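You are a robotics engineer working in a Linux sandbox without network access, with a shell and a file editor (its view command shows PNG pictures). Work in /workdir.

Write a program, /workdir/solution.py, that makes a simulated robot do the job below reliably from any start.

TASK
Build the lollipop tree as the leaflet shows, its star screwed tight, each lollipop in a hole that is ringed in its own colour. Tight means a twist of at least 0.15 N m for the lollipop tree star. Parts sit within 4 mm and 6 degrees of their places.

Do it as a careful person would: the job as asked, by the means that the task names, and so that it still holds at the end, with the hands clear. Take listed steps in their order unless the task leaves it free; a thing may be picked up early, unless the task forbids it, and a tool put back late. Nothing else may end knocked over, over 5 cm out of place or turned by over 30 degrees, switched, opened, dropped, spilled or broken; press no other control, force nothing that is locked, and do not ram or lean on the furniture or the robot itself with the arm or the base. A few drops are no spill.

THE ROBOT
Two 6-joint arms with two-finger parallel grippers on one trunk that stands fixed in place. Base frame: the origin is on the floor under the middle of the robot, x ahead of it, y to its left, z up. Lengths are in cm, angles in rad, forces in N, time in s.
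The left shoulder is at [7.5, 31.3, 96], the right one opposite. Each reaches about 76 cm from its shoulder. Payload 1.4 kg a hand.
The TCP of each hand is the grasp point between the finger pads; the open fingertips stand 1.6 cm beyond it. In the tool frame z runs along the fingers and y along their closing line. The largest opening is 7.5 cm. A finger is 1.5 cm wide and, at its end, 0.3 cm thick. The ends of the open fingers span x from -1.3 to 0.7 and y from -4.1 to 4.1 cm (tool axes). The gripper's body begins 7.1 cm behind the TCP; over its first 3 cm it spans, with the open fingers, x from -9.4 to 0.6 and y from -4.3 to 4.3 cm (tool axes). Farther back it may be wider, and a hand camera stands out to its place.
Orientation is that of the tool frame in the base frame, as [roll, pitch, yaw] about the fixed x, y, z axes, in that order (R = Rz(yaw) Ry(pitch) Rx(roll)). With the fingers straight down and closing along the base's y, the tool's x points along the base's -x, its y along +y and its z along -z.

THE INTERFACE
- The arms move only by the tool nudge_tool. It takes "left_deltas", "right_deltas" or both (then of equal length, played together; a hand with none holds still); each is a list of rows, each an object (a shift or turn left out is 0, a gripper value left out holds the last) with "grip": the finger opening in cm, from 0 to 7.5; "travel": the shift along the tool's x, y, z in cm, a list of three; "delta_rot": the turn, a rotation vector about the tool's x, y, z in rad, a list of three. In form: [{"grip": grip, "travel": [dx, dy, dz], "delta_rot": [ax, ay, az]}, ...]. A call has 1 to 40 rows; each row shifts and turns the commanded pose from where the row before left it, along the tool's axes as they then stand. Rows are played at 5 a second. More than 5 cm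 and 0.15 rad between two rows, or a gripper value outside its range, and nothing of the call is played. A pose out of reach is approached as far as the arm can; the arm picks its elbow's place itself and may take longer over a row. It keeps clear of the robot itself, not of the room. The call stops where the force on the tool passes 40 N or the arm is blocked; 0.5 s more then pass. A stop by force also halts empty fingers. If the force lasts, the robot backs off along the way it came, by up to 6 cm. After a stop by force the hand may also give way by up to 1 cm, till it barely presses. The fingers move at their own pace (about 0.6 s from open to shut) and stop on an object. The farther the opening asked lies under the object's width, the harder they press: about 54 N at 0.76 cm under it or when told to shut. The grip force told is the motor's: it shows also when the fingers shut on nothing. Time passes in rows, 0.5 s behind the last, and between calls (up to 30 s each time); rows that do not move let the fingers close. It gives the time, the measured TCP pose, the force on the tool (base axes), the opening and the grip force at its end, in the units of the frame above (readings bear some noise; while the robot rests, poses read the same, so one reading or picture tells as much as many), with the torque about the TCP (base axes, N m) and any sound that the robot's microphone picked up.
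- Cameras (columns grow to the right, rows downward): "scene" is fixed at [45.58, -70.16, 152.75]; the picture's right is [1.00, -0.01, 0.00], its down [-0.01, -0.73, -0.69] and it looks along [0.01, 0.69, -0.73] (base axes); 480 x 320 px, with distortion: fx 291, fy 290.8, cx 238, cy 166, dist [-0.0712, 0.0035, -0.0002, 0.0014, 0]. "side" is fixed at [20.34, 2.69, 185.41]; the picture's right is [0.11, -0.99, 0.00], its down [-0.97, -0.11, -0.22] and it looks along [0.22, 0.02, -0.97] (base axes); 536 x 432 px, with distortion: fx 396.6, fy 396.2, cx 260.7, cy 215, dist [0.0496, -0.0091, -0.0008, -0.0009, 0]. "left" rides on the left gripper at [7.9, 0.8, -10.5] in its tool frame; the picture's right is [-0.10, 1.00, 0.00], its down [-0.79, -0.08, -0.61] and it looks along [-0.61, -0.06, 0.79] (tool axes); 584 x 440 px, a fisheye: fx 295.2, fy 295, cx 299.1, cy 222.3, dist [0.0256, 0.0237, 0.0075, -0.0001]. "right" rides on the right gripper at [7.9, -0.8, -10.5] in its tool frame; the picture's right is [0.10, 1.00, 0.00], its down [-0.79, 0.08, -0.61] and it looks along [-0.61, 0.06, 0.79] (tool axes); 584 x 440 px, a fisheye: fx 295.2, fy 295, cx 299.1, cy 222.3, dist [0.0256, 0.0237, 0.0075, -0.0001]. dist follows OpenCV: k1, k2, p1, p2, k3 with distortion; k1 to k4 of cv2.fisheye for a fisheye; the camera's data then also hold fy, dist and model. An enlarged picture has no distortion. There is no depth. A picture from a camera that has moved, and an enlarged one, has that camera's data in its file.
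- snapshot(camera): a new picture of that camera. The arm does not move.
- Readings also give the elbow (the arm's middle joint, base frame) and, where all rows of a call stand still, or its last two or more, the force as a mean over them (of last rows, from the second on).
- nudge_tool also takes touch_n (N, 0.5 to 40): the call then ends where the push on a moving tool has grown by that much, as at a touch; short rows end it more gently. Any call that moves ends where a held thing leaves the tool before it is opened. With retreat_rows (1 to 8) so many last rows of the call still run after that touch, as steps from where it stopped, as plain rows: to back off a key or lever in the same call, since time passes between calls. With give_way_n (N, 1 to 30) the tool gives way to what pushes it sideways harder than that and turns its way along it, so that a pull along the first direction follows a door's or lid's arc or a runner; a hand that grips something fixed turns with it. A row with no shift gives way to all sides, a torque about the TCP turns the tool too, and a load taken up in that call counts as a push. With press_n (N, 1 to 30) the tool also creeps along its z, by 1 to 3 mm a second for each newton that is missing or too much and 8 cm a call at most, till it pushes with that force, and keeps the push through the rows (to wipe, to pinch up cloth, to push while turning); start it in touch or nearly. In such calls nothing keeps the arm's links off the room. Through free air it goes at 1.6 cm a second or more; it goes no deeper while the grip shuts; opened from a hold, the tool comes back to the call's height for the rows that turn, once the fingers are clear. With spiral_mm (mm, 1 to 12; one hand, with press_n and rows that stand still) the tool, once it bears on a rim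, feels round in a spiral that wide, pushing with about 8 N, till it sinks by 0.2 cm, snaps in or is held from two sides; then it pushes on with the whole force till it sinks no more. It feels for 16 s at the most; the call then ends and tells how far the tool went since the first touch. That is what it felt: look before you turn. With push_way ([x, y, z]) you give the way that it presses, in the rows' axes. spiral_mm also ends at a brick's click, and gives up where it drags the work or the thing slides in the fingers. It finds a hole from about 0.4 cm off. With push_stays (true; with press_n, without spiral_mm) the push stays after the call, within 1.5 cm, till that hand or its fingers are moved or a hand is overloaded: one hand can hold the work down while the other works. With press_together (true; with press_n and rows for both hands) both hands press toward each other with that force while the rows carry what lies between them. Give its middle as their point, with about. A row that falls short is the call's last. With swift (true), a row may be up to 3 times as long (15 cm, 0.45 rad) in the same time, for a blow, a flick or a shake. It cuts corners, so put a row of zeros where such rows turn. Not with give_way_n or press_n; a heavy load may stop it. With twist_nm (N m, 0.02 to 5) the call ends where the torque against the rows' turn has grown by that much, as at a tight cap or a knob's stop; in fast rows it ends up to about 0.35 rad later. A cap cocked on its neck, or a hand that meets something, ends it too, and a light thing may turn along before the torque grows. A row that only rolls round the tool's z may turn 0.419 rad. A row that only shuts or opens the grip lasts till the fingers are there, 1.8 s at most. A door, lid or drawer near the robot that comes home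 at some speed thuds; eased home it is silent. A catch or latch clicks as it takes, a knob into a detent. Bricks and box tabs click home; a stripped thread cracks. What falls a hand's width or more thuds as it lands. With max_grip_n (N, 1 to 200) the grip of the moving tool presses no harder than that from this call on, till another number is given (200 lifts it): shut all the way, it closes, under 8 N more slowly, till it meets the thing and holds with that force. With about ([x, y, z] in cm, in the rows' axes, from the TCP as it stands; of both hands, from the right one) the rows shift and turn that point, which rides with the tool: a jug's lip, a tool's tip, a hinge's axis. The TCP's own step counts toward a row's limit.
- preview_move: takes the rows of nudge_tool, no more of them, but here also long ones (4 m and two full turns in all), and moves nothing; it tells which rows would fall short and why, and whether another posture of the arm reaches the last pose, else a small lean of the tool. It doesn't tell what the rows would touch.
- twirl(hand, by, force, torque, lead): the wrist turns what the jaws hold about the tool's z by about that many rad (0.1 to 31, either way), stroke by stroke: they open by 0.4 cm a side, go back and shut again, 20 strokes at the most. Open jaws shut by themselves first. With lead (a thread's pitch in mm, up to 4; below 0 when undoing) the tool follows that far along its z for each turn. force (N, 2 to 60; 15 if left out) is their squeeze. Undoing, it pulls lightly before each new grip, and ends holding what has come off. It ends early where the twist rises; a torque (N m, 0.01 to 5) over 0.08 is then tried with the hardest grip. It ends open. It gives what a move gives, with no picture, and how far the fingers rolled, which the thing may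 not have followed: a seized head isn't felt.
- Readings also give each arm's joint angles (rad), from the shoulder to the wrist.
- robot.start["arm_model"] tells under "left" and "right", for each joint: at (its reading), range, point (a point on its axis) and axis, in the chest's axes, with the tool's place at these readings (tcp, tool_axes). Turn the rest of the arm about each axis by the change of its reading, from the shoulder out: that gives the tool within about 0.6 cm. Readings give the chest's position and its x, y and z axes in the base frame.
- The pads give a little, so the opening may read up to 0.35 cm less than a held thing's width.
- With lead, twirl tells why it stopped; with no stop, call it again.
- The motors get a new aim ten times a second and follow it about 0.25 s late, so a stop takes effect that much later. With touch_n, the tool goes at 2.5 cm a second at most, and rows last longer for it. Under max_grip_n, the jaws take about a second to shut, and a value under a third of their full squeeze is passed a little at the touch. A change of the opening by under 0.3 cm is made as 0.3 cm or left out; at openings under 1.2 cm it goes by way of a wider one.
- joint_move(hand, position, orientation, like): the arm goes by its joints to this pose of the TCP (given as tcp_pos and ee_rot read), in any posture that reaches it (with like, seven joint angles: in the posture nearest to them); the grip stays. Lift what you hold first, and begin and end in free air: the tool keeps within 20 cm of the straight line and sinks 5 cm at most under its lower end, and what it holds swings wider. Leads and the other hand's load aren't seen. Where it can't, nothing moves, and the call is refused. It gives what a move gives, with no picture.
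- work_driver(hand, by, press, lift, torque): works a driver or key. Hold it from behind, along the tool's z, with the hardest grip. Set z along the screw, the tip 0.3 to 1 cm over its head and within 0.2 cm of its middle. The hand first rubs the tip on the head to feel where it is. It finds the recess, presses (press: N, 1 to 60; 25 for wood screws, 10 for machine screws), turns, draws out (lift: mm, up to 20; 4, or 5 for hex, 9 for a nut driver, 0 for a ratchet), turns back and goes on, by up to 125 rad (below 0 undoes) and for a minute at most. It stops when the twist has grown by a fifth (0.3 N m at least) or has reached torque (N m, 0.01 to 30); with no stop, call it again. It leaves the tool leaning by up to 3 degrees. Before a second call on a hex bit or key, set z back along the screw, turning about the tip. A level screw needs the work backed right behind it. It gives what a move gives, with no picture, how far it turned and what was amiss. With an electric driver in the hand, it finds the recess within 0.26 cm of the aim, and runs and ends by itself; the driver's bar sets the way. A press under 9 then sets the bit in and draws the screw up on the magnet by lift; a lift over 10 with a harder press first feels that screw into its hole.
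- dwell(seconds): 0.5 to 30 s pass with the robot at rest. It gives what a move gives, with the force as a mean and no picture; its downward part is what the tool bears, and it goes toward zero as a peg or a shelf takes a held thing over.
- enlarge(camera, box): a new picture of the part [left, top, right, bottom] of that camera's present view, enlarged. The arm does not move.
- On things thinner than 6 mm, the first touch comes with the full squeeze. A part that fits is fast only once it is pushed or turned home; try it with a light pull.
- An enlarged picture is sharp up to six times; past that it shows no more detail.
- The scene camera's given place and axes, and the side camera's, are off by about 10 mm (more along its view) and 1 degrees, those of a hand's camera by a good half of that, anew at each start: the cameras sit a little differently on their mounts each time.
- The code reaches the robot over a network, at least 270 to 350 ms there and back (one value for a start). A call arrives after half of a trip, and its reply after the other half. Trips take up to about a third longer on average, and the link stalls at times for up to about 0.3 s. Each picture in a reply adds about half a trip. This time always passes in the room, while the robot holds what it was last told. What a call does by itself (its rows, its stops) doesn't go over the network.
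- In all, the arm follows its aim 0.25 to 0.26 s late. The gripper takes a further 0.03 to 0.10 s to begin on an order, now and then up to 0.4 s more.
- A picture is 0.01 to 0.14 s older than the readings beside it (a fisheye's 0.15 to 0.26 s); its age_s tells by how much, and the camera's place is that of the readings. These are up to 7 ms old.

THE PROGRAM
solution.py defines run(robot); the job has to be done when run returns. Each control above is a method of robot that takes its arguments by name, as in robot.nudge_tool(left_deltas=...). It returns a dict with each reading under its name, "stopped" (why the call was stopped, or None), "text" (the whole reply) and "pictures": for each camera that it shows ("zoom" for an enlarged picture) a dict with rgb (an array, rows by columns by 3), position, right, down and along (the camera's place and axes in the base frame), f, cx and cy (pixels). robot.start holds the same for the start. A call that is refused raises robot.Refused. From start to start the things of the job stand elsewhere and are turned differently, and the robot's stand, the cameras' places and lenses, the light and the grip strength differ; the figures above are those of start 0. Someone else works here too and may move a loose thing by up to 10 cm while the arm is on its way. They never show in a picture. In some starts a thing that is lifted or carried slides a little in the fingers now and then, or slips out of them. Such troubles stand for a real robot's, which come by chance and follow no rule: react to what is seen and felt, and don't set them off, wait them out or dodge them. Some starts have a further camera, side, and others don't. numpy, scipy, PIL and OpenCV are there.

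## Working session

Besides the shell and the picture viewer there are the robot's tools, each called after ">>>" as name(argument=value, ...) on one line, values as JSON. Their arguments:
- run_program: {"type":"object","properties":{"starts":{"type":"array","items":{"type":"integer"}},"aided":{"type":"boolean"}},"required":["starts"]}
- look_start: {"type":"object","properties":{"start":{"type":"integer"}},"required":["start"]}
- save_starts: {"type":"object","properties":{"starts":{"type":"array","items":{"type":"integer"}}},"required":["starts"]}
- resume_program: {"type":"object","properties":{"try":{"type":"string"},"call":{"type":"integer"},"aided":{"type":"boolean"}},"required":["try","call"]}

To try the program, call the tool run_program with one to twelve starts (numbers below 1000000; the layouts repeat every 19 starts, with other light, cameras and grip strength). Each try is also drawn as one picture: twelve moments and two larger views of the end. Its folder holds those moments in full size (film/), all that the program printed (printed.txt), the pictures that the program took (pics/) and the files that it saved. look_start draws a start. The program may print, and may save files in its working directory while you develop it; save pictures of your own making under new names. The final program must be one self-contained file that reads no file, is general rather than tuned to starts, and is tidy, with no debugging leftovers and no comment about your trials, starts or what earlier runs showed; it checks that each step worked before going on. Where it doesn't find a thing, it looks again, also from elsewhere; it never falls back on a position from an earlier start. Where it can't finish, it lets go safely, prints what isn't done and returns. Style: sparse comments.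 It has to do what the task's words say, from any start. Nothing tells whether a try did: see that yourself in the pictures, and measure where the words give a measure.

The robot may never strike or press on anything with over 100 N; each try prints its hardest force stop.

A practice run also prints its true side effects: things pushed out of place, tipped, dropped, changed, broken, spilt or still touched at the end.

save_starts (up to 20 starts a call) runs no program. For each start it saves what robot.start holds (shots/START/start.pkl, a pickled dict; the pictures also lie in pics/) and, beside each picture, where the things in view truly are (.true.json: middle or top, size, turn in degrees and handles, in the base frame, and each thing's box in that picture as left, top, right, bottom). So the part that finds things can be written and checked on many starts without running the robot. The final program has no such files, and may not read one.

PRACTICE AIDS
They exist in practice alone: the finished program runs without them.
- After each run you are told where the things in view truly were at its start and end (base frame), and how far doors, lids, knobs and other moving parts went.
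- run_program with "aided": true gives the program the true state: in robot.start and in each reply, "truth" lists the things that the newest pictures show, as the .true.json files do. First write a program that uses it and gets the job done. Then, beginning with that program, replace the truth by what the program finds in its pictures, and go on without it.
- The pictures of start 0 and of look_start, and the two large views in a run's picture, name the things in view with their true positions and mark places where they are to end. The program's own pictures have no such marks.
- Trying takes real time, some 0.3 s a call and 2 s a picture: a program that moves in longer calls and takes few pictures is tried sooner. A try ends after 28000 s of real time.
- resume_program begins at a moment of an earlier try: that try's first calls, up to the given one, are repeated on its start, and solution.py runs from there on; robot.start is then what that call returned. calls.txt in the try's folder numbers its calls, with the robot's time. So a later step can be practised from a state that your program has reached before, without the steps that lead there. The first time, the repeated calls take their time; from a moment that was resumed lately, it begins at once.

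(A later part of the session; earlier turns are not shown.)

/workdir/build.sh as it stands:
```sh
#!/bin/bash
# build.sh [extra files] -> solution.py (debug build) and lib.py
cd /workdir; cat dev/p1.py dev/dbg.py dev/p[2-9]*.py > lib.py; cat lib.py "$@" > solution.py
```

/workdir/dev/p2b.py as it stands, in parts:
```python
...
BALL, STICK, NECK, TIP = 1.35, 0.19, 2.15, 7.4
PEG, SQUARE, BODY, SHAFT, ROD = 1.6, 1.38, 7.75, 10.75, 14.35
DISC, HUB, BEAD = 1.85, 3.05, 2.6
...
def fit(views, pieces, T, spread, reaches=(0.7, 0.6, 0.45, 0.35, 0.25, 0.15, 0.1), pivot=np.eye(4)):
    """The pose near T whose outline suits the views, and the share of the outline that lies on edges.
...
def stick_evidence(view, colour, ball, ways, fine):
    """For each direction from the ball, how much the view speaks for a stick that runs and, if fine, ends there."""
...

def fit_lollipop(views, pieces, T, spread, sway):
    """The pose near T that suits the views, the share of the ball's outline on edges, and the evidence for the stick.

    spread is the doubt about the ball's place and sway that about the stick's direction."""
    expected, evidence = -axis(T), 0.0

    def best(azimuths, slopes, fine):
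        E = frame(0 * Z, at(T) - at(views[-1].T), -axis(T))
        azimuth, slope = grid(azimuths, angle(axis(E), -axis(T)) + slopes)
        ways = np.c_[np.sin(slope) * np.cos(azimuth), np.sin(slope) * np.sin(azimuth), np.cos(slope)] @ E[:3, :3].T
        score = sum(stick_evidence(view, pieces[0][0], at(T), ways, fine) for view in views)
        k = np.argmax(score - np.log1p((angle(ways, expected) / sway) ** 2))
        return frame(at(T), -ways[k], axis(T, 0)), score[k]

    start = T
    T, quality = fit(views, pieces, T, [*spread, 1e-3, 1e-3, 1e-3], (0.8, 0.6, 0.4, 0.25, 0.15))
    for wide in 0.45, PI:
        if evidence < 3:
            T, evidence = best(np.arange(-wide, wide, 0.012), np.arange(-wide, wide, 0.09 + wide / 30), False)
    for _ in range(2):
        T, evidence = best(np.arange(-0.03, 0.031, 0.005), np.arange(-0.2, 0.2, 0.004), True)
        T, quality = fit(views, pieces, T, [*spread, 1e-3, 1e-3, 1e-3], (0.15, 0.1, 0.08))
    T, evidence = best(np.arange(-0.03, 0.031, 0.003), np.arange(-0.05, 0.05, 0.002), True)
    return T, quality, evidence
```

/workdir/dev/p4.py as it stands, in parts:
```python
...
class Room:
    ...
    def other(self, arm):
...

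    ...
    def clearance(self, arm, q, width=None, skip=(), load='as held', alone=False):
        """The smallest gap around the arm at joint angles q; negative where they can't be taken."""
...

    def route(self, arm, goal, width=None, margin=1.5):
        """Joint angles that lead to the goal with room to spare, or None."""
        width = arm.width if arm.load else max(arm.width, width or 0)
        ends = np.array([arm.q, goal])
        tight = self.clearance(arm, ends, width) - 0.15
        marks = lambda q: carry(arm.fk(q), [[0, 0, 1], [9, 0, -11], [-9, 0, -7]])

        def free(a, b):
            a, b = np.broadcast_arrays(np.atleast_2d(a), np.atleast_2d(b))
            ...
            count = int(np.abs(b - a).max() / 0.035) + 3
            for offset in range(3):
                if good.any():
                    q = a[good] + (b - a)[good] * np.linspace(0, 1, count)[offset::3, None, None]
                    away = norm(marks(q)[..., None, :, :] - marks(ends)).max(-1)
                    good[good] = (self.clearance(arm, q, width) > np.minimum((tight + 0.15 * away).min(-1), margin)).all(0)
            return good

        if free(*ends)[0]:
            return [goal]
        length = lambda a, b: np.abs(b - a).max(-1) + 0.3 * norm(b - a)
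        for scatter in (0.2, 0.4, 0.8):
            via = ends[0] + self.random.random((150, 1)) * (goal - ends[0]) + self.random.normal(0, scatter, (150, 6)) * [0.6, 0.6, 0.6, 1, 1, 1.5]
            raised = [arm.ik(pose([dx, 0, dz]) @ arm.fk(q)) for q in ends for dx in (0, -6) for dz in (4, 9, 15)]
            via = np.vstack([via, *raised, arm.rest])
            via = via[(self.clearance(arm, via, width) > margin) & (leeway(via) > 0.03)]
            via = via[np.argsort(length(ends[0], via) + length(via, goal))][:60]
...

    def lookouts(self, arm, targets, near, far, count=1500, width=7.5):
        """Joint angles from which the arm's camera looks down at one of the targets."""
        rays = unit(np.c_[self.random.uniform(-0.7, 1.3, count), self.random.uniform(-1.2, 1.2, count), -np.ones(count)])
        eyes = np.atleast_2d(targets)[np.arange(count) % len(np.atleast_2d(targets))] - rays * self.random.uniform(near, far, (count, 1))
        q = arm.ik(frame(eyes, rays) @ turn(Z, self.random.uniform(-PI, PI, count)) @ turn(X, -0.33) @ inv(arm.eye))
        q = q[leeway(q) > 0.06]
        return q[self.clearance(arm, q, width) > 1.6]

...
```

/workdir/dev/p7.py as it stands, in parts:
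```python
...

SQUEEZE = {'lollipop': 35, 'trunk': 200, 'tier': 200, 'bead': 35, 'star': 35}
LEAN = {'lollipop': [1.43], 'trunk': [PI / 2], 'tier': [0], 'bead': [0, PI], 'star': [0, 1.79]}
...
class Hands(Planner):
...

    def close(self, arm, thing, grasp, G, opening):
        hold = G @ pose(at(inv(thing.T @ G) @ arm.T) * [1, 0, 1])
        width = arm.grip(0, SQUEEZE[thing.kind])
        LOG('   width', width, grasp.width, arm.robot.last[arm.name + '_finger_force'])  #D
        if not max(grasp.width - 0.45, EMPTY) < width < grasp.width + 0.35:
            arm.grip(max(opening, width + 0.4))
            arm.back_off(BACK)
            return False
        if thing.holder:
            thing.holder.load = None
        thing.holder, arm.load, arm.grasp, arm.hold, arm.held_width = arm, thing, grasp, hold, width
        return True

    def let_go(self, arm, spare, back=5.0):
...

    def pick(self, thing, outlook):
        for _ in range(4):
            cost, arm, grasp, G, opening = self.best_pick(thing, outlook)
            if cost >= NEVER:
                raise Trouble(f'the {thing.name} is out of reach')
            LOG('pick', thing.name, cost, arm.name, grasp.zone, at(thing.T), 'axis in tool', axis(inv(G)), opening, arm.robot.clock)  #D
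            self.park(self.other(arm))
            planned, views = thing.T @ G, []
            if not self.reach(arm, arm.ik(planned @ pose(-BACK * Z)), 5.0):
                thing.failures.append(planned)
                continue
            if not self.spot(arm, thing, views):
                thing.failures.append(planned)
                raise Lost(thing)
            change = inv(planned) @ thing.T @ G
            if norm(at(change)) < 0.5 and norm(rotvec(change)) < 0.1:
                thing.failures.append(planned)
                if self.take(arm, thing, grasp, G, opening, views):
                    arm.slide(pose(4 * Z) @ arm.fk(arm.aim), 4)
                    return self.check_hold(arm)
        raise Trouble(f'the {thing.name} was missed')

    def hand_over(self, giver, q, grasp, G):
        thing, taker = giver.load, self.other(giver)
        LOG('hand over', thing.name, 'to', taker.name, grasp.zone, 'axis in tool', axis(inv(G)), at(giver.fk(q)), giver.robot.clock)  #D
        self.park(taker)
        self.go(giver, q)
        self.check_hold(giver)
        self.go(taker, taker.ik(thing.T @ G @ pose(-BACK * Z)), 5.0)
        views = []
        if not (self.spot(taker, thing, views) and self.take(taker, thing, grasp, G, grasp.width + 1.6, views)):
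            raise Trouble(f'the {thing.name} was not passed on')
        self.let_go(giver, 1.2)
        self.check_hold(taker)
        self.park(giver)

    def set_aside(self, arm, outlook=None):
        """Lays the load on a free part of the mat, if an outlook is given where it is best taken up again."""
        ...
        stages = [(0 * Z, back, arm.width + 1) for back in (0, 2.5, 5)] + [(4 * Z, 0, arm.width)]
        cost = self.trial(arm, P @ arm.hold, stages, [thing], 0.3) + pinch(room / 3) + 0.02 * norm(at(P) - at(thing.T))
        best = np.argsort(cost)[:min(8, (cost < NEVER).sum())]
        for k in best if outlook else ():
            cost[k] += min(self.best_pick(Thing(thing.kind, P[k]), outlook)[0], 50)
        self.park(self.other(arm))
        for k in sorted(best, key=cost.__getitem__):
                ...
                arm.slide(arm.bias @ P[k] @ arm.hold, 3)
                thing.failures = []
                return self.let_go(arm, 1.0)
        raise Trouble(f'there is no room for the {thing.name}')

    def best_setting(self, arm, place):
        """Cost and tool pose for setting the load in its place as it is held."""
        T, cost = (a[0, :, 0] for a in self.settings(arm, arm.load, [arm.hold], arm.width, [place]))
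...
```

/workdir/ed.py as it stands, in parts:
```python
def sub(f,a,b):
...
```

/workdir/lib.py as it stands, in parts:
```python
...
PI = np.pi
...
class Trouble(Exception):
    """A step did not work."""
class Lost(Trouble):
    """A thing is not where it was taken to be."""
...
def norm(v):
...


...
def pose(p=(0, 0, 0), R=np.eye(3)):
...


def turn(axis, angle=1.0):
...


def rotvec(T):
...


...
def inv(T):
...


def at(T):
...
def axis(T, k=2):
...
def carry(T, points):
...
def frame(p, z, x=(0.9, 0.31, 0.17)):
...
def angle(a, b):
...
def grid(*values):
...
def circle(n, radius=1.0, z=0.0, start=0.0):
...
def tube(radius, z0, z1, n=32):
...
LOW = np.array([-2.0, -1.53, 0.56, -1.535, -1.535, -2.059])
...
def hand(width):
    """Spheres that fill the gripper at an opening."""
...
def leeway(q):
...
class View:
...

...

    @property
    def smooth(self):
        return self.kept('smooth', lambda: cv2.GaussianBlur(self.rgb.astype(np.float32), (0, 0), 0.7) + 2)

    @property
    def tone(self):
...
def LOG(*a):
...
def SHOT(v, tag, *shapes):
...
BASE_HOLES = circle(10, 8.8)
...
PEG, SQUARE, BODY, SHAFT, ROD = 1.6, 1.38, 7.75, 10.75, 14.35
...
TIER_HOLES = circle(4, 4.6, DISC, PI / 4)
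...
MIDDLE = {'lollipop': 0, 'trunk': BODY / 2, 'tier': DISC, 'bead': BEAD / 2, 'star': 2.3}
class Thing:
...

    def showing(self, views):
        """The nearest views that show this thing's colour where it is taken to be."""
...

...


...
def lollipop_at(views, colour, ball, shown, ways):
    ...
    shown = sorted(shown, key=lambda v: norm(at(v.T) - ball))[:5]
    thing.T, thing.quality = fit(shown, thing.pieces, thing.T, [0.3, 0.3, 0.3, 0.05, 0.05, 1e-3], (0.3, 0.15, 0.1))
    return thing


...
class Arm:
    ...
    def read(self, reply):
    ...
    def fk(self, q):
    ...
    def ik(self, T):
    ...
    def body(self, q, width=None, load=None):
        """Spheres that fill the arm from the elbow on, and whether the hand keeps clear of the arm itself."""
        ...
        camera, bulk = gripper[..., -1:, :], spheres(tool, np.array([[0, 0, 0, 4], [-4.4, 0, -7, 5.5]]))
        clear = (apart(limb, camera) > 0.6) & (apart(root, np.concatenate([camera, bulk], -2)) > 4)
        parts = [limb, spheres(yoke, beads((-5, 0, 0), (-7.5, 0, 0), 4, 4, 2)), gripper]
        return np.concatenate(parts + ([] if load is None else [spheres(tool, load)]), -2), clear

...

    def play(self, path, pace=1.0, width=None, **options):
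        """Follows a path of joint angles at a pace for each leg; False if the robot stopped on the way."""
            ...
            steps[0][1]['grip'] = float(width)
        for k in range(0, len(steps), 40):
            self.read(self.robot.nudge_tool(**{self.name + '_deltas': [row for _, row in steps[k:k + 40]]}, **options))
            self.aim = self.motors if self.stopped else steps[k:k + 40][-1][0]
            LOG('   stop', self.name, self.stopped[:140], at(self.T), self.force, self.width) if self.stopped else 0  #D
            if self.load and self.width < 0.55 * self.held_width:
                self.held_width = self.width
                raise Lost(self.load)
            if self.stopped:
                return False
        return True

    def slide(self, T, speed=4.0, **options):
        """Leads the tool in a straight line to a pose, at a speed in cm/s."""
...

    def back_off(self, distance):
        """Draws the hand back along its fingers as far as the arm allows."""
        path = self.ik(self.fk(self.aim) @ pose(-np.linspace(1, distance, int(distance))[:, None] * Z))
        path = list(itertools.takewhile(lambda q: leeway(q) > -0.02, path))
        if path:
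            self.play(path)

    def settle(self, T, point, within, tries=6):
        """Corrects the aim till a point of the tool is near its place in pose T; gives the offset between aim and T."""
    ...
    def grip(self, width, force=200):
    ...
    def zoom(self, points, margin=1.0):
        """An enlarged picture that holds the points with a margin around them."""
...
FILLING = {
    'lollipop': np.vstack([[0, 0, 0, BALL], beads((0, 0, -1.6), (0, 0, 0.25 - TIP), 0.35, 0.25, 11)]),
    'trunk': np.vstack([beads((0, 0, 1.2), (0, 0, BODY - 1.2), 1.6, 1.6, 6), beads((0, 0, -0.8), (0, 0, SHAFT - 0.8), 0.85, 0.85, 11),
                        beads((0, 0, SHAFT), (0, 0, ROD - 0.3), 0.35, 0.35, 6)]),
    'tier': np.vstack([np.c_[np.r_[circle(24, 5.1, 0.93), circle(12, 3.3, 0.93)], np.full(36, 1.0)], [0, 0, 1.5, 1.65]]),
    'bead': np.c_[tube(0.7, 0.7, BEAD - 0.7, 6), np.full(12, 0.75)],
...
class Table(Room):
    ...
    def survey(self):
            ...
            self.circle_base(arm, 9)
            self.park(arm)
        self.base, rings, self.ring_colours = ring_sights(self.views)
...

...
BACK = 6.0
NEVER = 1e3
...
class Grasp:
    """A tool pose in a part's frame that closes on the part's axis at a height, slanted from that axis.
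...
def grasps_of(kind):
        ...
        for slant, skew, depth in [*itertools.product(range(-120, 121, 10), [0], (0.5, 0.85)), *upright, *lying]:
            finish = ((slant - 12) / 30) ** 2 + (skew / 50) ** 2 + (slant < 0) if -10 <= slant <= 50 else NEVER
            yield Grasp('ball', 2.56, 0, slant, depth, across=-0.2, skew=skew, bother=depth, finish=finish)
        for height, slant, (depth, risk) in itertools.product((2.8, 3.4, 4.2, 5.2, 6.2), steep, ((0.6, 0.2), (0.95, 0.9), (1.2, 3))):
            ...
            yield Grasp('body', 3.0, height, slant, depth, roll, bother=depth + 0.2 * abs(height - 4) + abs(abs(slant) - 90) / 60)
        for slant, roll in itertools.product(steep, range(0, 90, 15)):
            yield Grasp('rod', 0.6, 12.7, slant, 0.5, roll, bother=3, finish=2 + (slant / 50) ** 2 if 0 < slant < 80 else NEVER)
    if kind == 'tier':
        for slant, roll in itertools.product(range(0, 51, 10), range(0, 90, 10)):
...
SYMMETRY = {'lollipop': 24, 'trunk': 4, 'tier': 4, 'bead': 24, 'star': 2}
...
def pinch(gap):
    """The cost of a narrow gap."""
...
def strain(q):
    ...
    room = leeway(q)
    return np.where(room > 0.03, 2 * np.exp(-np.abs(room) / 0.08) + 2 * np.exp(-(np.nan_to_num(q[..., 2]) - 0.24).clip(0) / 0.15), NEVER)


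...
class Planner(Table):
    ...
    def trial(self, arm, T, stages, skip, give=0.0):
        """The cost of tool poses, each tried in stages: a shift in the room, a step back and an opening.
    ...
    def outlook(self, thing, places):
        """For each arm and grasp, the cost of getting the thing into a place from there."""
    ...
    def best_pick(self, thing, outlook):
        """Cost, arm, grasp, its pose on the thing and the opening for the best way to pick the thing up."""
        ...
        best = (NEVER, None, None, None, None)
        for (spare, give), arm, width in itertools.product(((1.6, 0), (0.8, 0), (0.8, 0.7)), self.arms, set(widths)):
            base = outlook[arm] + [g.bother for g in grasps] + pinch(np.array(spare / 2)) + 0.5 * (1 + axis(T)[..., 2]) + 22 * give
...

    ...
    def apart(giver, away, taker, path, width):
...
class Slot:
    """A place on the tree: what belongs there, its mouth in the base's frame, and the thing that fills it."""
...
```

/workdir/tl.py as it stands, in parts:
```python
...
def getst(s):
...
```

View /workdir/runs/028_start4/film.png

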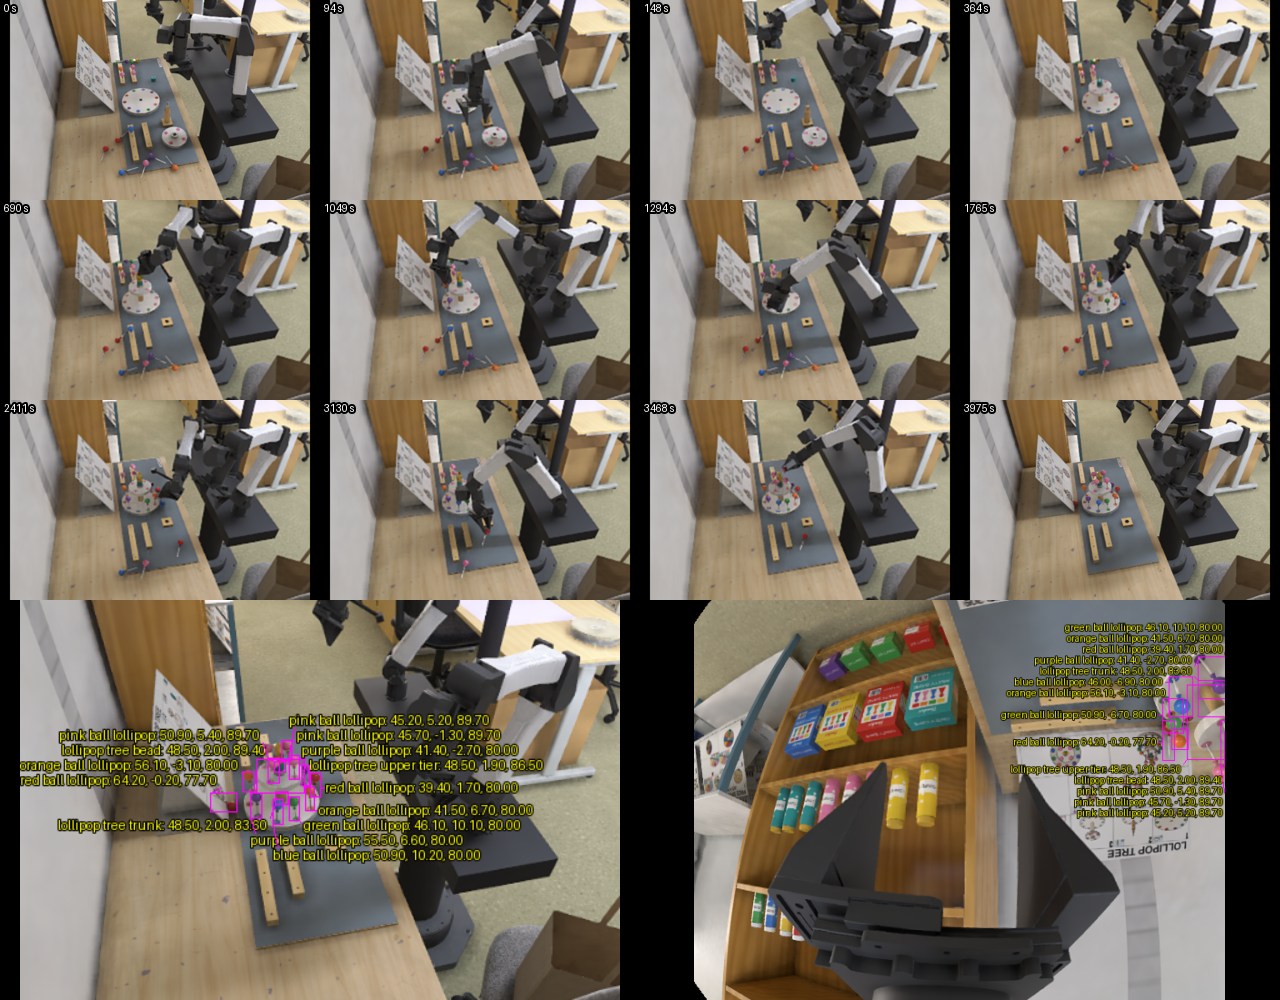

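```bash
cd /workdir && cat ed.py && cp -r dev dev_ctx4
python - <<'E'
from ed import sub
import re
# ---- p2b
s=open('dev/p2b.py').read()
s=s[:s.index('def fit_lollipop')]+'''def aim_stick(views, pieces, T, sway):
    """A lollipop's pose with the stick turned to suit the views, and the evidence for it; sway is the doubt about its direction."""
    expected, evidence = -axis(T), 0.0

    def best(azimuths, slopes, fine):
        E = frame(0 * Z, at(T) - at(views[-1].T), -axis(T))
        azimuth, slope = grid(azimuths, angle(axis(E), -axis(T)) + slopes)
        ways = np.c_[np.sin(slope) * np.cos(azimuth), np.sin(slope) * np.sin(azimuth), np.cos(slope)] @ E[:3, :3].T
        score = np.mean([stick_evidence(view, pieces[0][0], at(T), ways, fine) for view in views], 0)
        k = np.argmax(score - np.log1p((angle(ways, expected) / sway) ** 2))
        return frame(at(T), -ways[k], axis(T, 0)), score[k]

    for wide in 0.45, PI:
        if evidence < 3:
            T, evidence = best(np.arange(-wide, wide, 0.012), np.arange(-wide, wide, 0.09 + wide / 30), False)
    for _ in range(2):
        T, _ = best(np.arange(-0.03, 0.031, 0.005), np.arange(-0.2, 0.2, 0.004), True)
        T, _ = fit(views, pieces, T, BALL_SPREAD, (0.15, 0.1, 0.08))
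    return best(np.arange(-0.03, 0.031, 0.003), np.arange(-0.05, 0.05, 0.002), True)


def locate(views, thing, guesses, spread, pivot, sway=0):
    """The pose near one of the guesses that suits the views best, and how well the last view shows it."""
    T, quality = max((fit(views, thing.pieces, T, spread, pivot=pivot) for T in guesses), key=lambda result: result[1])
    if len(views) > 1:
        quality = fit(views[-1:], thing.pieces, T, [0.05] * 3 + [1e-3] * 3, (0.1,))[1]
    if thing.kind == 'lollipop' and sway and quality > 0.2:
        T, evidence = aim_stick(views, thing.pieces, T, sway)
        LOG('      evidence', evidence) if evidence < 3 else 0  #D
        quality = quality if evidence > 3 else min(quality, 0.4)
    return T, quality
'''
s=s.replace("PEG, SQUARE, BODY","BALL_SPREAD = [0.3] * 3 + [1e-3] * 3\nPEG, SQUARE, BODY",1)
open('dev/p2b.py','w').write(s)
# ---- p2c
sub('p2c','''    thing.T, thing.quality = fit(shown, thing.pieces, thing.T, [0.3, 0.3, 0.3, 0.05, 0.05, 1e-3], (0.3, 0.15, 0.1))
    return thing''','''    pieces = thing.pieces + [('white', tube(STICK, -TIP, -NECK, 12))]
    thing.T, thing.quality = fit(shown, pieces, thing.T, [0.3, 0.3, 0.3, 0.05, 0.05, 1e-3], (0.3, 0.15, 0.1))
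    if thing.upright:
        thing.T = pose(at(thing.T))
    return thing''')
sub('p2c','''    def showing(self, views):''','''    @property
    def upright(self):
        return axis(self.T)[2] > 0.97 and not self.holder

    def showing(self, views):''')
# ---- p3
sub('p3','''        clear = (apart(limb, camera) > 0.6) & (apart(root, np.concatenate([camera, bulk], -2)) > 4)
''','''        clear = (apart(limb, camera) > 0.6) & (apart(root, np.concatenate([camera, bulk], -2)) > 4)
        clear &= ((at(yoke) - self.shoulder) * axis(turn(Z, q[..., 0]), 0)).sum(-1) > 10
''')
sub('p3','''        for k in range(0, len(steps), 40):
            self.read(self.robot.nudge_tool(**{self.name + '_deltas': [row for _, row in steps[k:k + 40]]}, **options))
            self.aim = self.motors if self.stopped else steps[k:k + 40][-1][0]
''','''        for k in range(0, len(steps), 40):
            aims, rows = zip(*steps[k:k + 40])
            order = {self.name + '_deltas': list(rows)}
            if preview and 'every row is in reach' not in (told := self.robot.preview_move(**order)['text']):
                LOG('   preview', told[:300], self.aim, aims[-1])  #D
                return False
            self.read(self.robot.nudge_tool(**order, **options))
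            if np.abs(aims[-1] - self.motors).max() > 0.15:
                self.stopped = self.stopped or 'astray'
            self.aim = self.motors if self.stopped else aims[-1]
''')
sub('p3','def play(self, path, pace=1.0, width=None, **options):','def play(self, path, pace=1.0, width=None, preview=False, **options):')
# ---- p4
s=open('dev/p4.py').read()
a=s.index("        if free(*ends)[0]:");b=s.index("    def lookouts(")
s=s[:a]+'''        if direct and free(*ends)[0]:
            return [goal]
        length = lambda a, b: np.abs(b - a).max(-1) + 0.3 * norm(b - a)
        trees = [[(0.0, [q])] for q in ends]
        for scatter in (0.2, 0.4, 0.8, 0.3, 0.6, 1.0):
            via = ends[0] + self.random.random((150, 1)) * (goal - ends[0]) + self.random.normal(0, scatter, (150, 6)) * [0.6, 0.6, 0.6, 1, 1, 1.5]
            raised = [arm.ik(pose([dx, 0, dz]) @ arm.fk(q)) for q in ends for dx in (0, -6) for dz in (4, 9, 15)]
            via = np.vstack([via, *raised, arm.rest]) if direct and scatter == 0.2 else via
            via = via[(self.clearance(arm, via, width) > margin) & (leeway(via) > 0.03)]
            via = via[np.argsort(length(ends[0], via) + length(via, goal))][:50]
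            for batch in np.array_split(via, len(via) // 10 + 1) if len(via) else []:
                grown = []
                for tree in trees:
                    tips, far = np.array([path[-1] for _, path in tree]), np.array([far for far, _ in tree])
                    onward = length(tips[:, None], batch)
                    nearest = np.argmin(onward + 0.6 * far[:, None], 0)
                    grown.append({k: (far[n] + onward[n, k], tree[n][1] + [batch[k]])
                                  for k, (n, good) in enumerate(zip(nearest, free(tips[nearest], batch))) if good})
                    tree += grown[-1].values()
                for k in sorted(set(grown[0]) & set(grown[1]), key=lambda k: grown[0][k][0] + grown[1][k][0]):
                    return grown[0][k][1][1:] + grown[1][k][1][-2::-1]
        return None

    def go(self, arm, goal, width=None):
        if not self.reach(arm, goal, width):
            raise Trouble(f'the {arm.name} arm finds no way')

    def reach(self, arm, goal, width=None, polite=True):
        """Takes the arm to joint angles, if need be after the other arm has withdrawn; False if it doesn't get there."""
        direct = True
        for attempt in range(4 * (leeway(goal) > 0)):
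            path = self.route(arm, goal, width, direct)
            if path is None and attempt == 0 and polite:
                self.park(self.other(arm))
                continue
            if path is None:
                LOG('   no route', arm.name, arm.q, goal, self.clearance(arm, [arm.q, goal]))  #D
                break
            ease = path[-1] + ([arm.q, *path][-2] - path[-1]) * min(0.5, 0.05 / (np.abs([arm.q, *path][-2] - path[-1]).max() + 1e-6))
            if arm.play([*path[:-1], ease, path[-1]], [1.0] * len(path) + [0.35], width, preview=True):
                off = norm(at(arm.T) - at(arm.fk(arm.aim)))
                LOG('   go', arm.name, len(path), at(arm.T), 'off', off) if off > 0.7 else 0  #D
                arm.aim = arm.aim + (arm.motors - arm.aim) * (1 if off > 1.2 else 0.2)
                if off < 2.5:
                    return True
            direct = False
        return False

    def park(self, arm):
        if np.abs(arm.q - arm.rest).max() > 0.1:
            self.reach(arm, arm.rest, polite=False)

'''+s[b:]
s=s.replace("def route(self, arm, goal, width=None, margin=1.5):","def route(self, arm, goal, width=None, direct=True, margin=1.5):")
open('dev/p4.py','w').write(s)
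# ---- p6
sub('p6',"finish = ((slant - 12) / 30) ** 2","finish = ((slant - 10) / 23) ** 2")
sub('p6',"2 * np.exp(-(np.nan_to_num(q[..., 2]) - 0.24).clip(0) / 0.15)","2 * np.exp(-(np.nan_to_num(q[..., 2]) - LOW[2]).clip(0) / 0.15)")
sub('p6','''        for slant, roll in itertools.product(steep, range(0, 90, 15)):
            yield Grasp('rod', 0.6, 12.7, slant, 0.5, roll, bother=3, finish=2 + (slant / 50) ** 2 if 0 < slant < 80 else NEVER)
''','')
E
grep -n "strict" dev/p*.py; sed -n 60,80p tl.py
```

```text
def sub(f,a,b):
    f=f'/workdir/dev/{f}.py';s=open(f).read();assert s.count(a)==1,(f,a,s.count(a));open(f,'w').write(s.replace(a,b))
dev/p9.py:167:                self.park(arm, strict=False)
    t.stand[0]=block((-30, -44, level - 16), (17.7, 44, level - 6))
    for y in t.things: y.failures=[];y.pieces=Thing(y.kind,y.T,y.colour if y.kind=='lollipop' else None).pieces
    return t,tr
def desc(g):
    M=inv(g.G);a=axis(M);return f'{g.zone} sl{np.degrees(np.arctan2(-a[0],-a[2])):.0f} sk{np.degrees(np.arcsin(a[1])):.0f} h{carry(g.G,[g.point])[0,2]:.1f} d{g.point[2]}'
def paint(v,T,tag='',n=380,r=5.0,pc=None):
    im=v.rgb.copy();S=2;im=cv2.resize(im,None,fx=S,fy=S,interpolation=cv2.INTER_CUBIC)
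    p,_,_=silhouette(v,[('x',GLOBE),('x',tube(STICK,-TIP,-NECK,24))],T)
    P=(v.project(carry(T,p))+.5)*S-.5
    for a in P: cv2.circle(im,tuple(int(round(c)) for c in a),2,(0,255,0),-1)
    lo,hi=P.min(0),P.max(0);c=(lo+hi)/2;h=max((hi-lo).max()/2*1.25,100)
    im=cv2.resize(cv2.getRectSubPix(im,(int(2*h),int(2*h)),tuple(c)),(n,n),interpolation=cv2.INTER_AREA)
    cv2.putText(im,tag,(4,16),0,.5,(255,255,0),1);return im
```

```bash
cd /workdir && grep -n -B7 "pink lollipop got lost" runs/028_start4/log.txt | cut -c1-170 | sed 's/  */ /g; s/\[ /[/g' | head -50
```

```text
1477-1943 FILLED pink [3.25 -3.25 9.6 ] 3250.4
1478-1943 pick pink lollipop 1.91 right ball [57.45 -15.79 82.77] axis in tool [-0.33 0.26 -0.91] 4.16 3250.4
1479-1945 spot pink lollipop [-0.03 0.14 0.02] [0.56 0.03 0.03] q 0.57
1480-1947 spot pink lollipop [-0.01 0.01 0. ] [-0.26 -0.16 -0.01] q 0.64
1481-1953 take right ball off [-0.13 -0. 0.02] [-0.35 -0.07 -0.07]
1482-1954 width 2.65 2.56 31.7
1483-1955 stop right stopped in row 6 (right hand): the held thing left the tool; the commanded pose is now the measured one [56.93 -15.98 87.01] [-0.7 0.2 -0.1] 0.
1484:1955 TROUBLE Lost('the pink lollipop got lost')
--
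1503-1999 FILLED pink [-3.25 3.25 9.6 ] 3345.5
1504-1999 pick pink lollipop 5.56 left stick [53.32 42.43 76.39] axis in tool [1. 0. -0.] 2.05 3345.5
1505-2002 spot pink lollipop [-0.01 0.07 0.01] [0.5 -0.22 0.16] q 0.74
1506-2004 spot pink lollipop [-0.01 -0.01 0. ] [-0. 0.01 -0.39] q 0.69
1507-2010 take left stick off [-0.11 -0.09 -0.09] [0.28 -0.26 -0.07]
1508-2011 width 0.27 0.45 32.8
1509-2012 stop left stopped in row 6 (left hand): the held thing left the tool; the commanded pose is now the measured one [55.05 46.97 80.44] [-0.2 -0.7 0.6] 0.0
1510:2012 TROUBLE Lost('the pink lollipop got lost')
```

```bash
cd /workdir && python - <<'E'
from ed import sub
sub('p3','''    def back_off(self, distance):
        """Draws the hand back along its fingers as far as the arm allows."""
        path = self.ik(self.fk(self.aim) @ pose(-np.linspace(1, distance, int(distance))[:, None] * Z))
        path = list(itertools.takewhile(lambda q: leeway(q) > -0.02, path))
        if path:
            self.play(path)
''','''    def retreat(self, way):
        """Shifts the hand as far along the way as the arm allows."""
        path = self.ik(pose(np.linspace(0, 1, int(norm(way)) + 2)[1:, None] * way) @ self.fk(self.aim))
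        path = list(itertools.takewhile(lambda q: leeway(q) > -0.05, path))
        if path:
            self.play(path)

    def back_off(self, distance):
        self.retreat(-distance * axis(self.T))
''')
s=open('dev/p7.py').read()
a=s.index("SQUEEZE =");b=s.index("    def close(")
s=s[:a]+'''SQUEEZE = {'lollipop': 200, 'trunk': 200, 'tier': 200, 'bead': 35, 'star': 35}
LEAN = {'lollipop': [1.43, 1.43, 1.2, 0.95], 'trunk': [PI / 2], 'tier': [0], 'bead': [0, PI], 'star': [0, 1.79]}


class Hands(Planner):
    def sight(self, arm, thing, more=np.zeros((0, 3)), margin=2.2):
        view = arm.zoom(np.r_[carry(thing.T, FILLING[thing.kind][:, :3]), more], margin)
        other = self.other(arm)
        view.others = other.body(other.q)[0]
        return view

    def spot(self, arm, thing, views, doubt=1.0):
        """Corrects a thing's pose from a new picture, which joins the views; False if it isn't there."""
        views.append(self.sight(arm, thing))
        pivot, sway = pose(MIDDLE[thing.kind] * Z), 0.1 if thing.holder else 0 if thing.upright else 0.04
        spread = doubt * np.array([0.25, 0.25, 0.25, 0.06, 0.06, 0.1 if SYMMETRY[thing.kind] < 5 else 1e-3])
        spread[3:] = 1e-3 if thing.kind == 'lollipop' else spread[3:]
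        rolls = [0, 0.5, -0.5] if thing.kind == 'trunk' and len(views) == 1 else [0]
        T, quality = locate(views, thing, thing.T @ turn(Z, rolls), spread, pivot, sway)
        if quality < 0.4:
            del views[:-1]
            shifts = carry(frame(0 * Z, thing.middle - at(views[0].T)), circle(7, 0.8))
            T, quality = locate(views, thing, [T, *pose(shifts) @ thing.T], spread, pivot, sway)
        LOG('   spot', thing.name, at(T) - at(thing.T), np.degrees(rotvec(T @ inv(thing.T))), 'q', quality); SHOT(views[-1], 'spot', (thing.pieces, T))  #D
        seen = quality > 0.35 and angle(axis(T), axis(thing.T)) < 0.45
        if seen:
            thing.T = T
        return seen

    def check_hold(self, arm, view=None):
        """Measures how the load sits in the hand."""
        thing = arm.load
        view = view or self.sight(arm, thing)
        expected, pivot = view.tool @ inv(arm.hold), arm.hold @ pose(arm.grasp.point)
        spread = np.array([0.2, 0.1, 0.2, 0.08, 0.15, 0.08])
        spread[3:] = 1e-3 if arm.grasp.zone == 'ball' else spread[3:]
        T, quality = locate([view], thing, [expected], spread, pivot, 0.15)
        if quality < 0.41:
            wide = self.sight(arm, thing, margin=5.5)
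            swung = expected @ pivot @ turn(Y, [0, 0.25, -0.25, 0.5, -0.5, 0.8, -0.8]) @ inv(pivot)
            slid = pose(0.8 * np.array([Z, -Z, axis(T), -axis(T)])) @ expected
            other, better = locate([wide], thing, [*swung[:1 if arm.grasp.zone == 'ball' else None], *slid], spread, pivot, 0.6)
            if better > quality + 0.05:
                T, quality, view = other, better, wide
        LOG('   hold', thing.name, at(inv(view.tool) @ T), axis(inv(view.tool) @ T), 'moved', at(inv(view.tool) @ T) - at(inv(arm.hold)), np.degrees(angle(axis(T), axis(expected))), 'q', quality); SHOT(view, 'hold', (thing.pieces, T))  #D
        if quality < 0.22:
            raise Lost(thing)
        arm.hold = inv(T) @ view.tool
        thing.T = arm.T @ inv(arm.hold)

    def take(self, arm, thing, grasp, G, opening, views):
        """Closes the hand, which stands back from the grasp, on the thing."""
        near = G @ pose(-2.5 * Z)
        roomy = self.clearance(arm, arm.ik(thing.T @ near), 4, [thing]) > 0.4
        arm.slide(arm.bias @ thing.T @ near, 6, width=max(opening, 4 * roomy))
        if not self.spot(arm, thing, views, 0.5) and not thing.holder:
            arm.back_off(BACK - 2.5)
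            return False
        bias = arm.settle(thing.T @ near, grasp.point, 0.15, 3)
        arm.grip(opening)
        arm.slide(bias @ thing.T @ G, 3)
        arm.settle(thing.T @ G, grasp.point, 0.12, 2)
        LOG('   take', arm.name, grasp.zone, 'off', at(inv(thing.T @ G) @ arm.T), np.degrees(rotvec(inv(thing.T @ G) @ arm.T)))  #D
        return self.close(arm, thing, grasp, G, opening)

'''+s[b:]
open('dev/p7.py','w').write(s)
sub('p7','''    def pick(self, thing, outlook):
        for _ in range(4):''','''    def pick(self, thing, outlook):
        for arm in self.arms:
            if arm.load:
                self.set_aside(arm)
        for _ in range(4):''')
sub('p7',"arm.slide(pose(4 * Z) @ arm.fk(arm.aim), 4)\n","arm.retreat(4 * Z)\n")
sub('p7','''        if not (self.spot(taker, thing, views) and self.take(taker, thing, grasp, G, grasp.width + 1.6, views)):
''','''        if not self.spot(taker, thing, views):
            views.clear()
        if not self.take(taker, thing, grasp, G, grasp.width + 1.6, views):
''')
sub('p7','''        cost = self.trial(arm, P @ arm.hold, stages, [thing], 0.3) + pinch(room / 3) + 0.02 * norm(at(P) - at(thing.T))
        best = np.argsort(cost)[:min(8, (cost < NEVER).sum())]
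        for k in best if outlook else ():
            cost[k] += min(self.best_pick(Thing(thing.kind, P[k]), outlook)[0], 50)
''','''        fall = (at(P)[:, 2] - self.floor - 1.6).clip(0) * (thing.kind == 'lollipop')
        cost = self.trial(arm, P @ arm.hold, stages, [thing], 0.3) + pinch(room / 3) + 0.02 * norm(at(P) - at(thing.T)) + 4 * fall
        best = np.argsort(cost)[:min(8, (cost < NEVER).sum())]
        for k in best if outlook else ():
            cost[k] += min(self.best_pick(Thing(thing.kind, P[k]), outlook)[0], 50)
''')
sub('p7','''                thing.failures = []
                return self.let_go(arm, 1.0)
''','''                thing.failures = []
                self.let_go(arm, 1.0)
                if fall[k] > 0.5:
                    raise Lost(thing)
                return
''')
sub('p6','''        for (spare, give), arm, width in itertools.product(((1.6, 0), (0.8, 0), (0.8, 0.7)), self.arms, set(widths)):''','''        for (spare, give), arm, width in itertools.product(((1.6, 0), (0.8, 0), (0.8, 0.7)), self.arms, sorted(set(widths))):''')
sub('p6',"yield Grasp('ball', 2.56,","yield Grasp('ball', 2.62,")
sub('p9',"self.park(arm, strict=False)","self.park(arm)")
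E
cat > t.py <<'E'
from tl import *
for s in map(int,sys.argv[1:]):
    t,tr=getst(s);t.__class__=Job;t0=time.time()
    core=[Slot('trunk',0*Z),Slot('tier',SHAFT*Z),Slot('bead',ROD*Z),Slot('star',ROD*Z)]
    lower=sorted(map(Slot,t.ring_colours,BASE_HOLES),key=lambda slot:-slot.mouth[0]);upper=sorted([Slot('pink',h+BODY*Z) for h in TIER_HOLES],key=lambda slot:-slot.mouth[0])
    for x in t.things: x.label=x.colour if x.kind=='lollipop' else x.kind
    out=[]
    for slot in core+lower+upper:
        L=[x for x in t.things if x.label==slot.label and not x.placed]
        if not L: out.append(slot.label+':none');continue
        o=t.outlook(L[0],[t.base@slot.home]);least=min(c.min() for c in o.values())
        P=[t.best_pick(x,o) for x in L];k=np.argmin([p[0] for p in P])
        out.append(f'{slot.label[:3]}:{least:.0f}+{P[k][0]-least:.0f}{P[k][2].zone[0] if P[k][2] else ""}')
        L[k].placed=True;L[k].T=t.base@slot.home
    print(s,' '.join(out),round(time.time()-t0))
E
./build.sh; export OMP_NUM_THREADS=1 OPENBLAS_NUM_THREADS=1; (python t.py 0 1 2 3 4 5 6 7 8 > o1.txt 2>&1 &) ; python t.py 9 10 13 14 15 16 17 18 > o2.txt 2>&1; sleep 20; cat o1.txt o2.txt
```

```text
0 tru:0+13s tie:1+1h bea:1+2s sta:1+23h red:3+11s pur:1+7s ora:1+2b blu:1+11b gre:1+1b gre:1+6s blu:1+10s ora:1+7s pur:1+6s red:1+11s pin:1+2b pin:1+1b pin:0+2b pin:0+8s 26
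1 tru:0+10b tie:1+1h bea:1+1s sta:0+1p red:1+9s pur:1+6s ora:1+1b blu:0+10b gre:1+1b gre:1+2b blu:1+7s ora:1+8s pur:1+6s red:1+13b pin:0+2b pin:1+7s pin:0+7b pin:0+12s 10
2 tru:0+1s tie:2+2h bea:2+2s sta:1+6h red:7+6s pur:1+1b ora:1+10b blu:1+1b gre:1+1b gre:1+2b blu:1+7s ora:1+29s pur:1+10s red:1+7s pin:1+6b pin:1+1b pin:1+1b pin:1+5s 9
3 tru:0+1s tie:1+1h bea:1+2s sta:0+8h red:3+11b pur:1+10b ora:1+2b blu:1+1b gre:1+4b gre:1+7s blu:1+7s ora:1+8s pur:1+1b red:1+15b pin:1+2b pin:1+1b pin:0+2b pin:0+7s 9
4 tru:0+1s tie:1+1h bea:1+2s sta:1+9h red:6+13s pur:1+9s ora:1+2b blu:1+1b gre:1+1b gre:1+9s blu:1+13b ora:1+9s pur:1+7s red:1+13b pin:1+2b pin:1+1b pin:1+1b pin:1+6s 9
5 tru:0+7b tie:1+1h bea:1+1s sta:0+1p red:1+1b pur:1+12s ora:1+7b blu:1+6b gre:1+4b gre:1+7s blu:1+7s ora:1+8s pur:1+10s red:1+9s pin:0+2b pin:1+1b pin:0+2b pin:0+10b 10
6 tru:0+1s tie:0+2h bea:1+1s sta:0+7h red:1+7s pur:1+3b ora:1+4b blu:1+12s gre:1+3b gre:1+7s blu:1+15s ora:1+6s pur:1+7s red:1+7s pin:0+1b pin:0+1b pin:0+6s pin:0+5s 11
7 tru:0+1s tie:1+1h bea:1+2s sta:0+1p red:3+2b pur:1+17b ora:1+1b blu:1+14s gre:1+1b gre:1+8s blu:1+9s ora:1+6s pur:1+7s red:1+9s pin:1+2b pin:1+1b pin:0+13b pin:0+14s 11
8 tru:0+1s tie:1+1h bea:1+1s sta:0+1p red:1+6s pur:1+6s ora:1+4b blu:1+6b gre:1+1b gre:1+1b blu:1+8s ora:1+11s pur:1+9s red:1+9s pin:0+2b pin:0+1b pin:0+1b pin:0+7b 11
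9 tru:0+1s tie:1+1h bea:1+2s sta:0+1p red:1+10s pur:1+1b ora:1+1b blu:1+1b gre:1+10s gre:1+28b blu:1+7s ora:1+1b pur:1+7b red:1+10s pin:0+2b pin:1+1b pin:0+5b pin:0+6s 26
10 tru:0+1s tie:1+0h bea:1+1s sta:0+6h red:1+9s pur:1+9b ora:1+1b blu:1+1b gre:1+1b gre:1+12b blu:1+6s ora:1+7s pur:1+8s red:1+9b pin:0+1b pin:0+1b pin:0+1b pin:0+13s 10
13 tru:0+1s tie:1+1h bea:1+2s sta:1+1p red:4+9s pur:1+7s ora:1+1b blu:1+1b gre:1+8b gre:1+27s blu:1+7s ora:1+7s pur:1+9s red:1+6b pin:1+2b pin:1+1b pin:0+4b pin:0+7s 10
14 tru:0+5b tie:1+1h bea:1+2s sta:0+6h red:3+12s pur:1+7s ora:1+2b blu:1+10b gre:1+1b gre:1+7s blu:1+8s ora:1+8s pur:1+10s red:1+10s pin:1+2b pin:1+1b pin:0+2b pin:0+6b 9
15 tru:0+26b tie:1+1h bea:1+2s sta:1+1p red:3+6s pur:1+9b ora:1+1b blu:1+1b gre:1+8s gre:1+6s blu:1+8s ora:1+10b pur:1+1b red:1+6s pin:1+2b pin:1+1b pin:0+8s pin:0+25b 11
16 tru:0+1s tie:1+1h bea:1+2s sta:0+17p red:1+7s pur:1+12b ora:1+1b blu:1+12s gre:1+1b gre:1+5s blu:1+12s ora:1+1b pur:1+8s red:1+7s pin:1+2b pin:1+1b pin:0+1b pin:0+6s 10
17 tru:0+1s tie:1+1h bea:1+2s sta:0+6h red:1+8s pur:1+7s ora:1+1b blu:1+10b gre:1+1b gre:1+7s blu:1+7s ora:1+7s pur:1+10s red:1+11b pin:0+2b pin:1+1b pin:0+2b pin:0+10b 10
18 tru:0+1s tie:1+1h bea:1+2s sta:0+1p red:1+10s pur:1+16s ora:1+1b blu:1+1b gre:0+1b gre:1+7s blu:1+6b ora:1+7s pur:1+11s red:1+10s pin:0+2b pin:1+1b pin:0+2b pin:0+7s 11
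```

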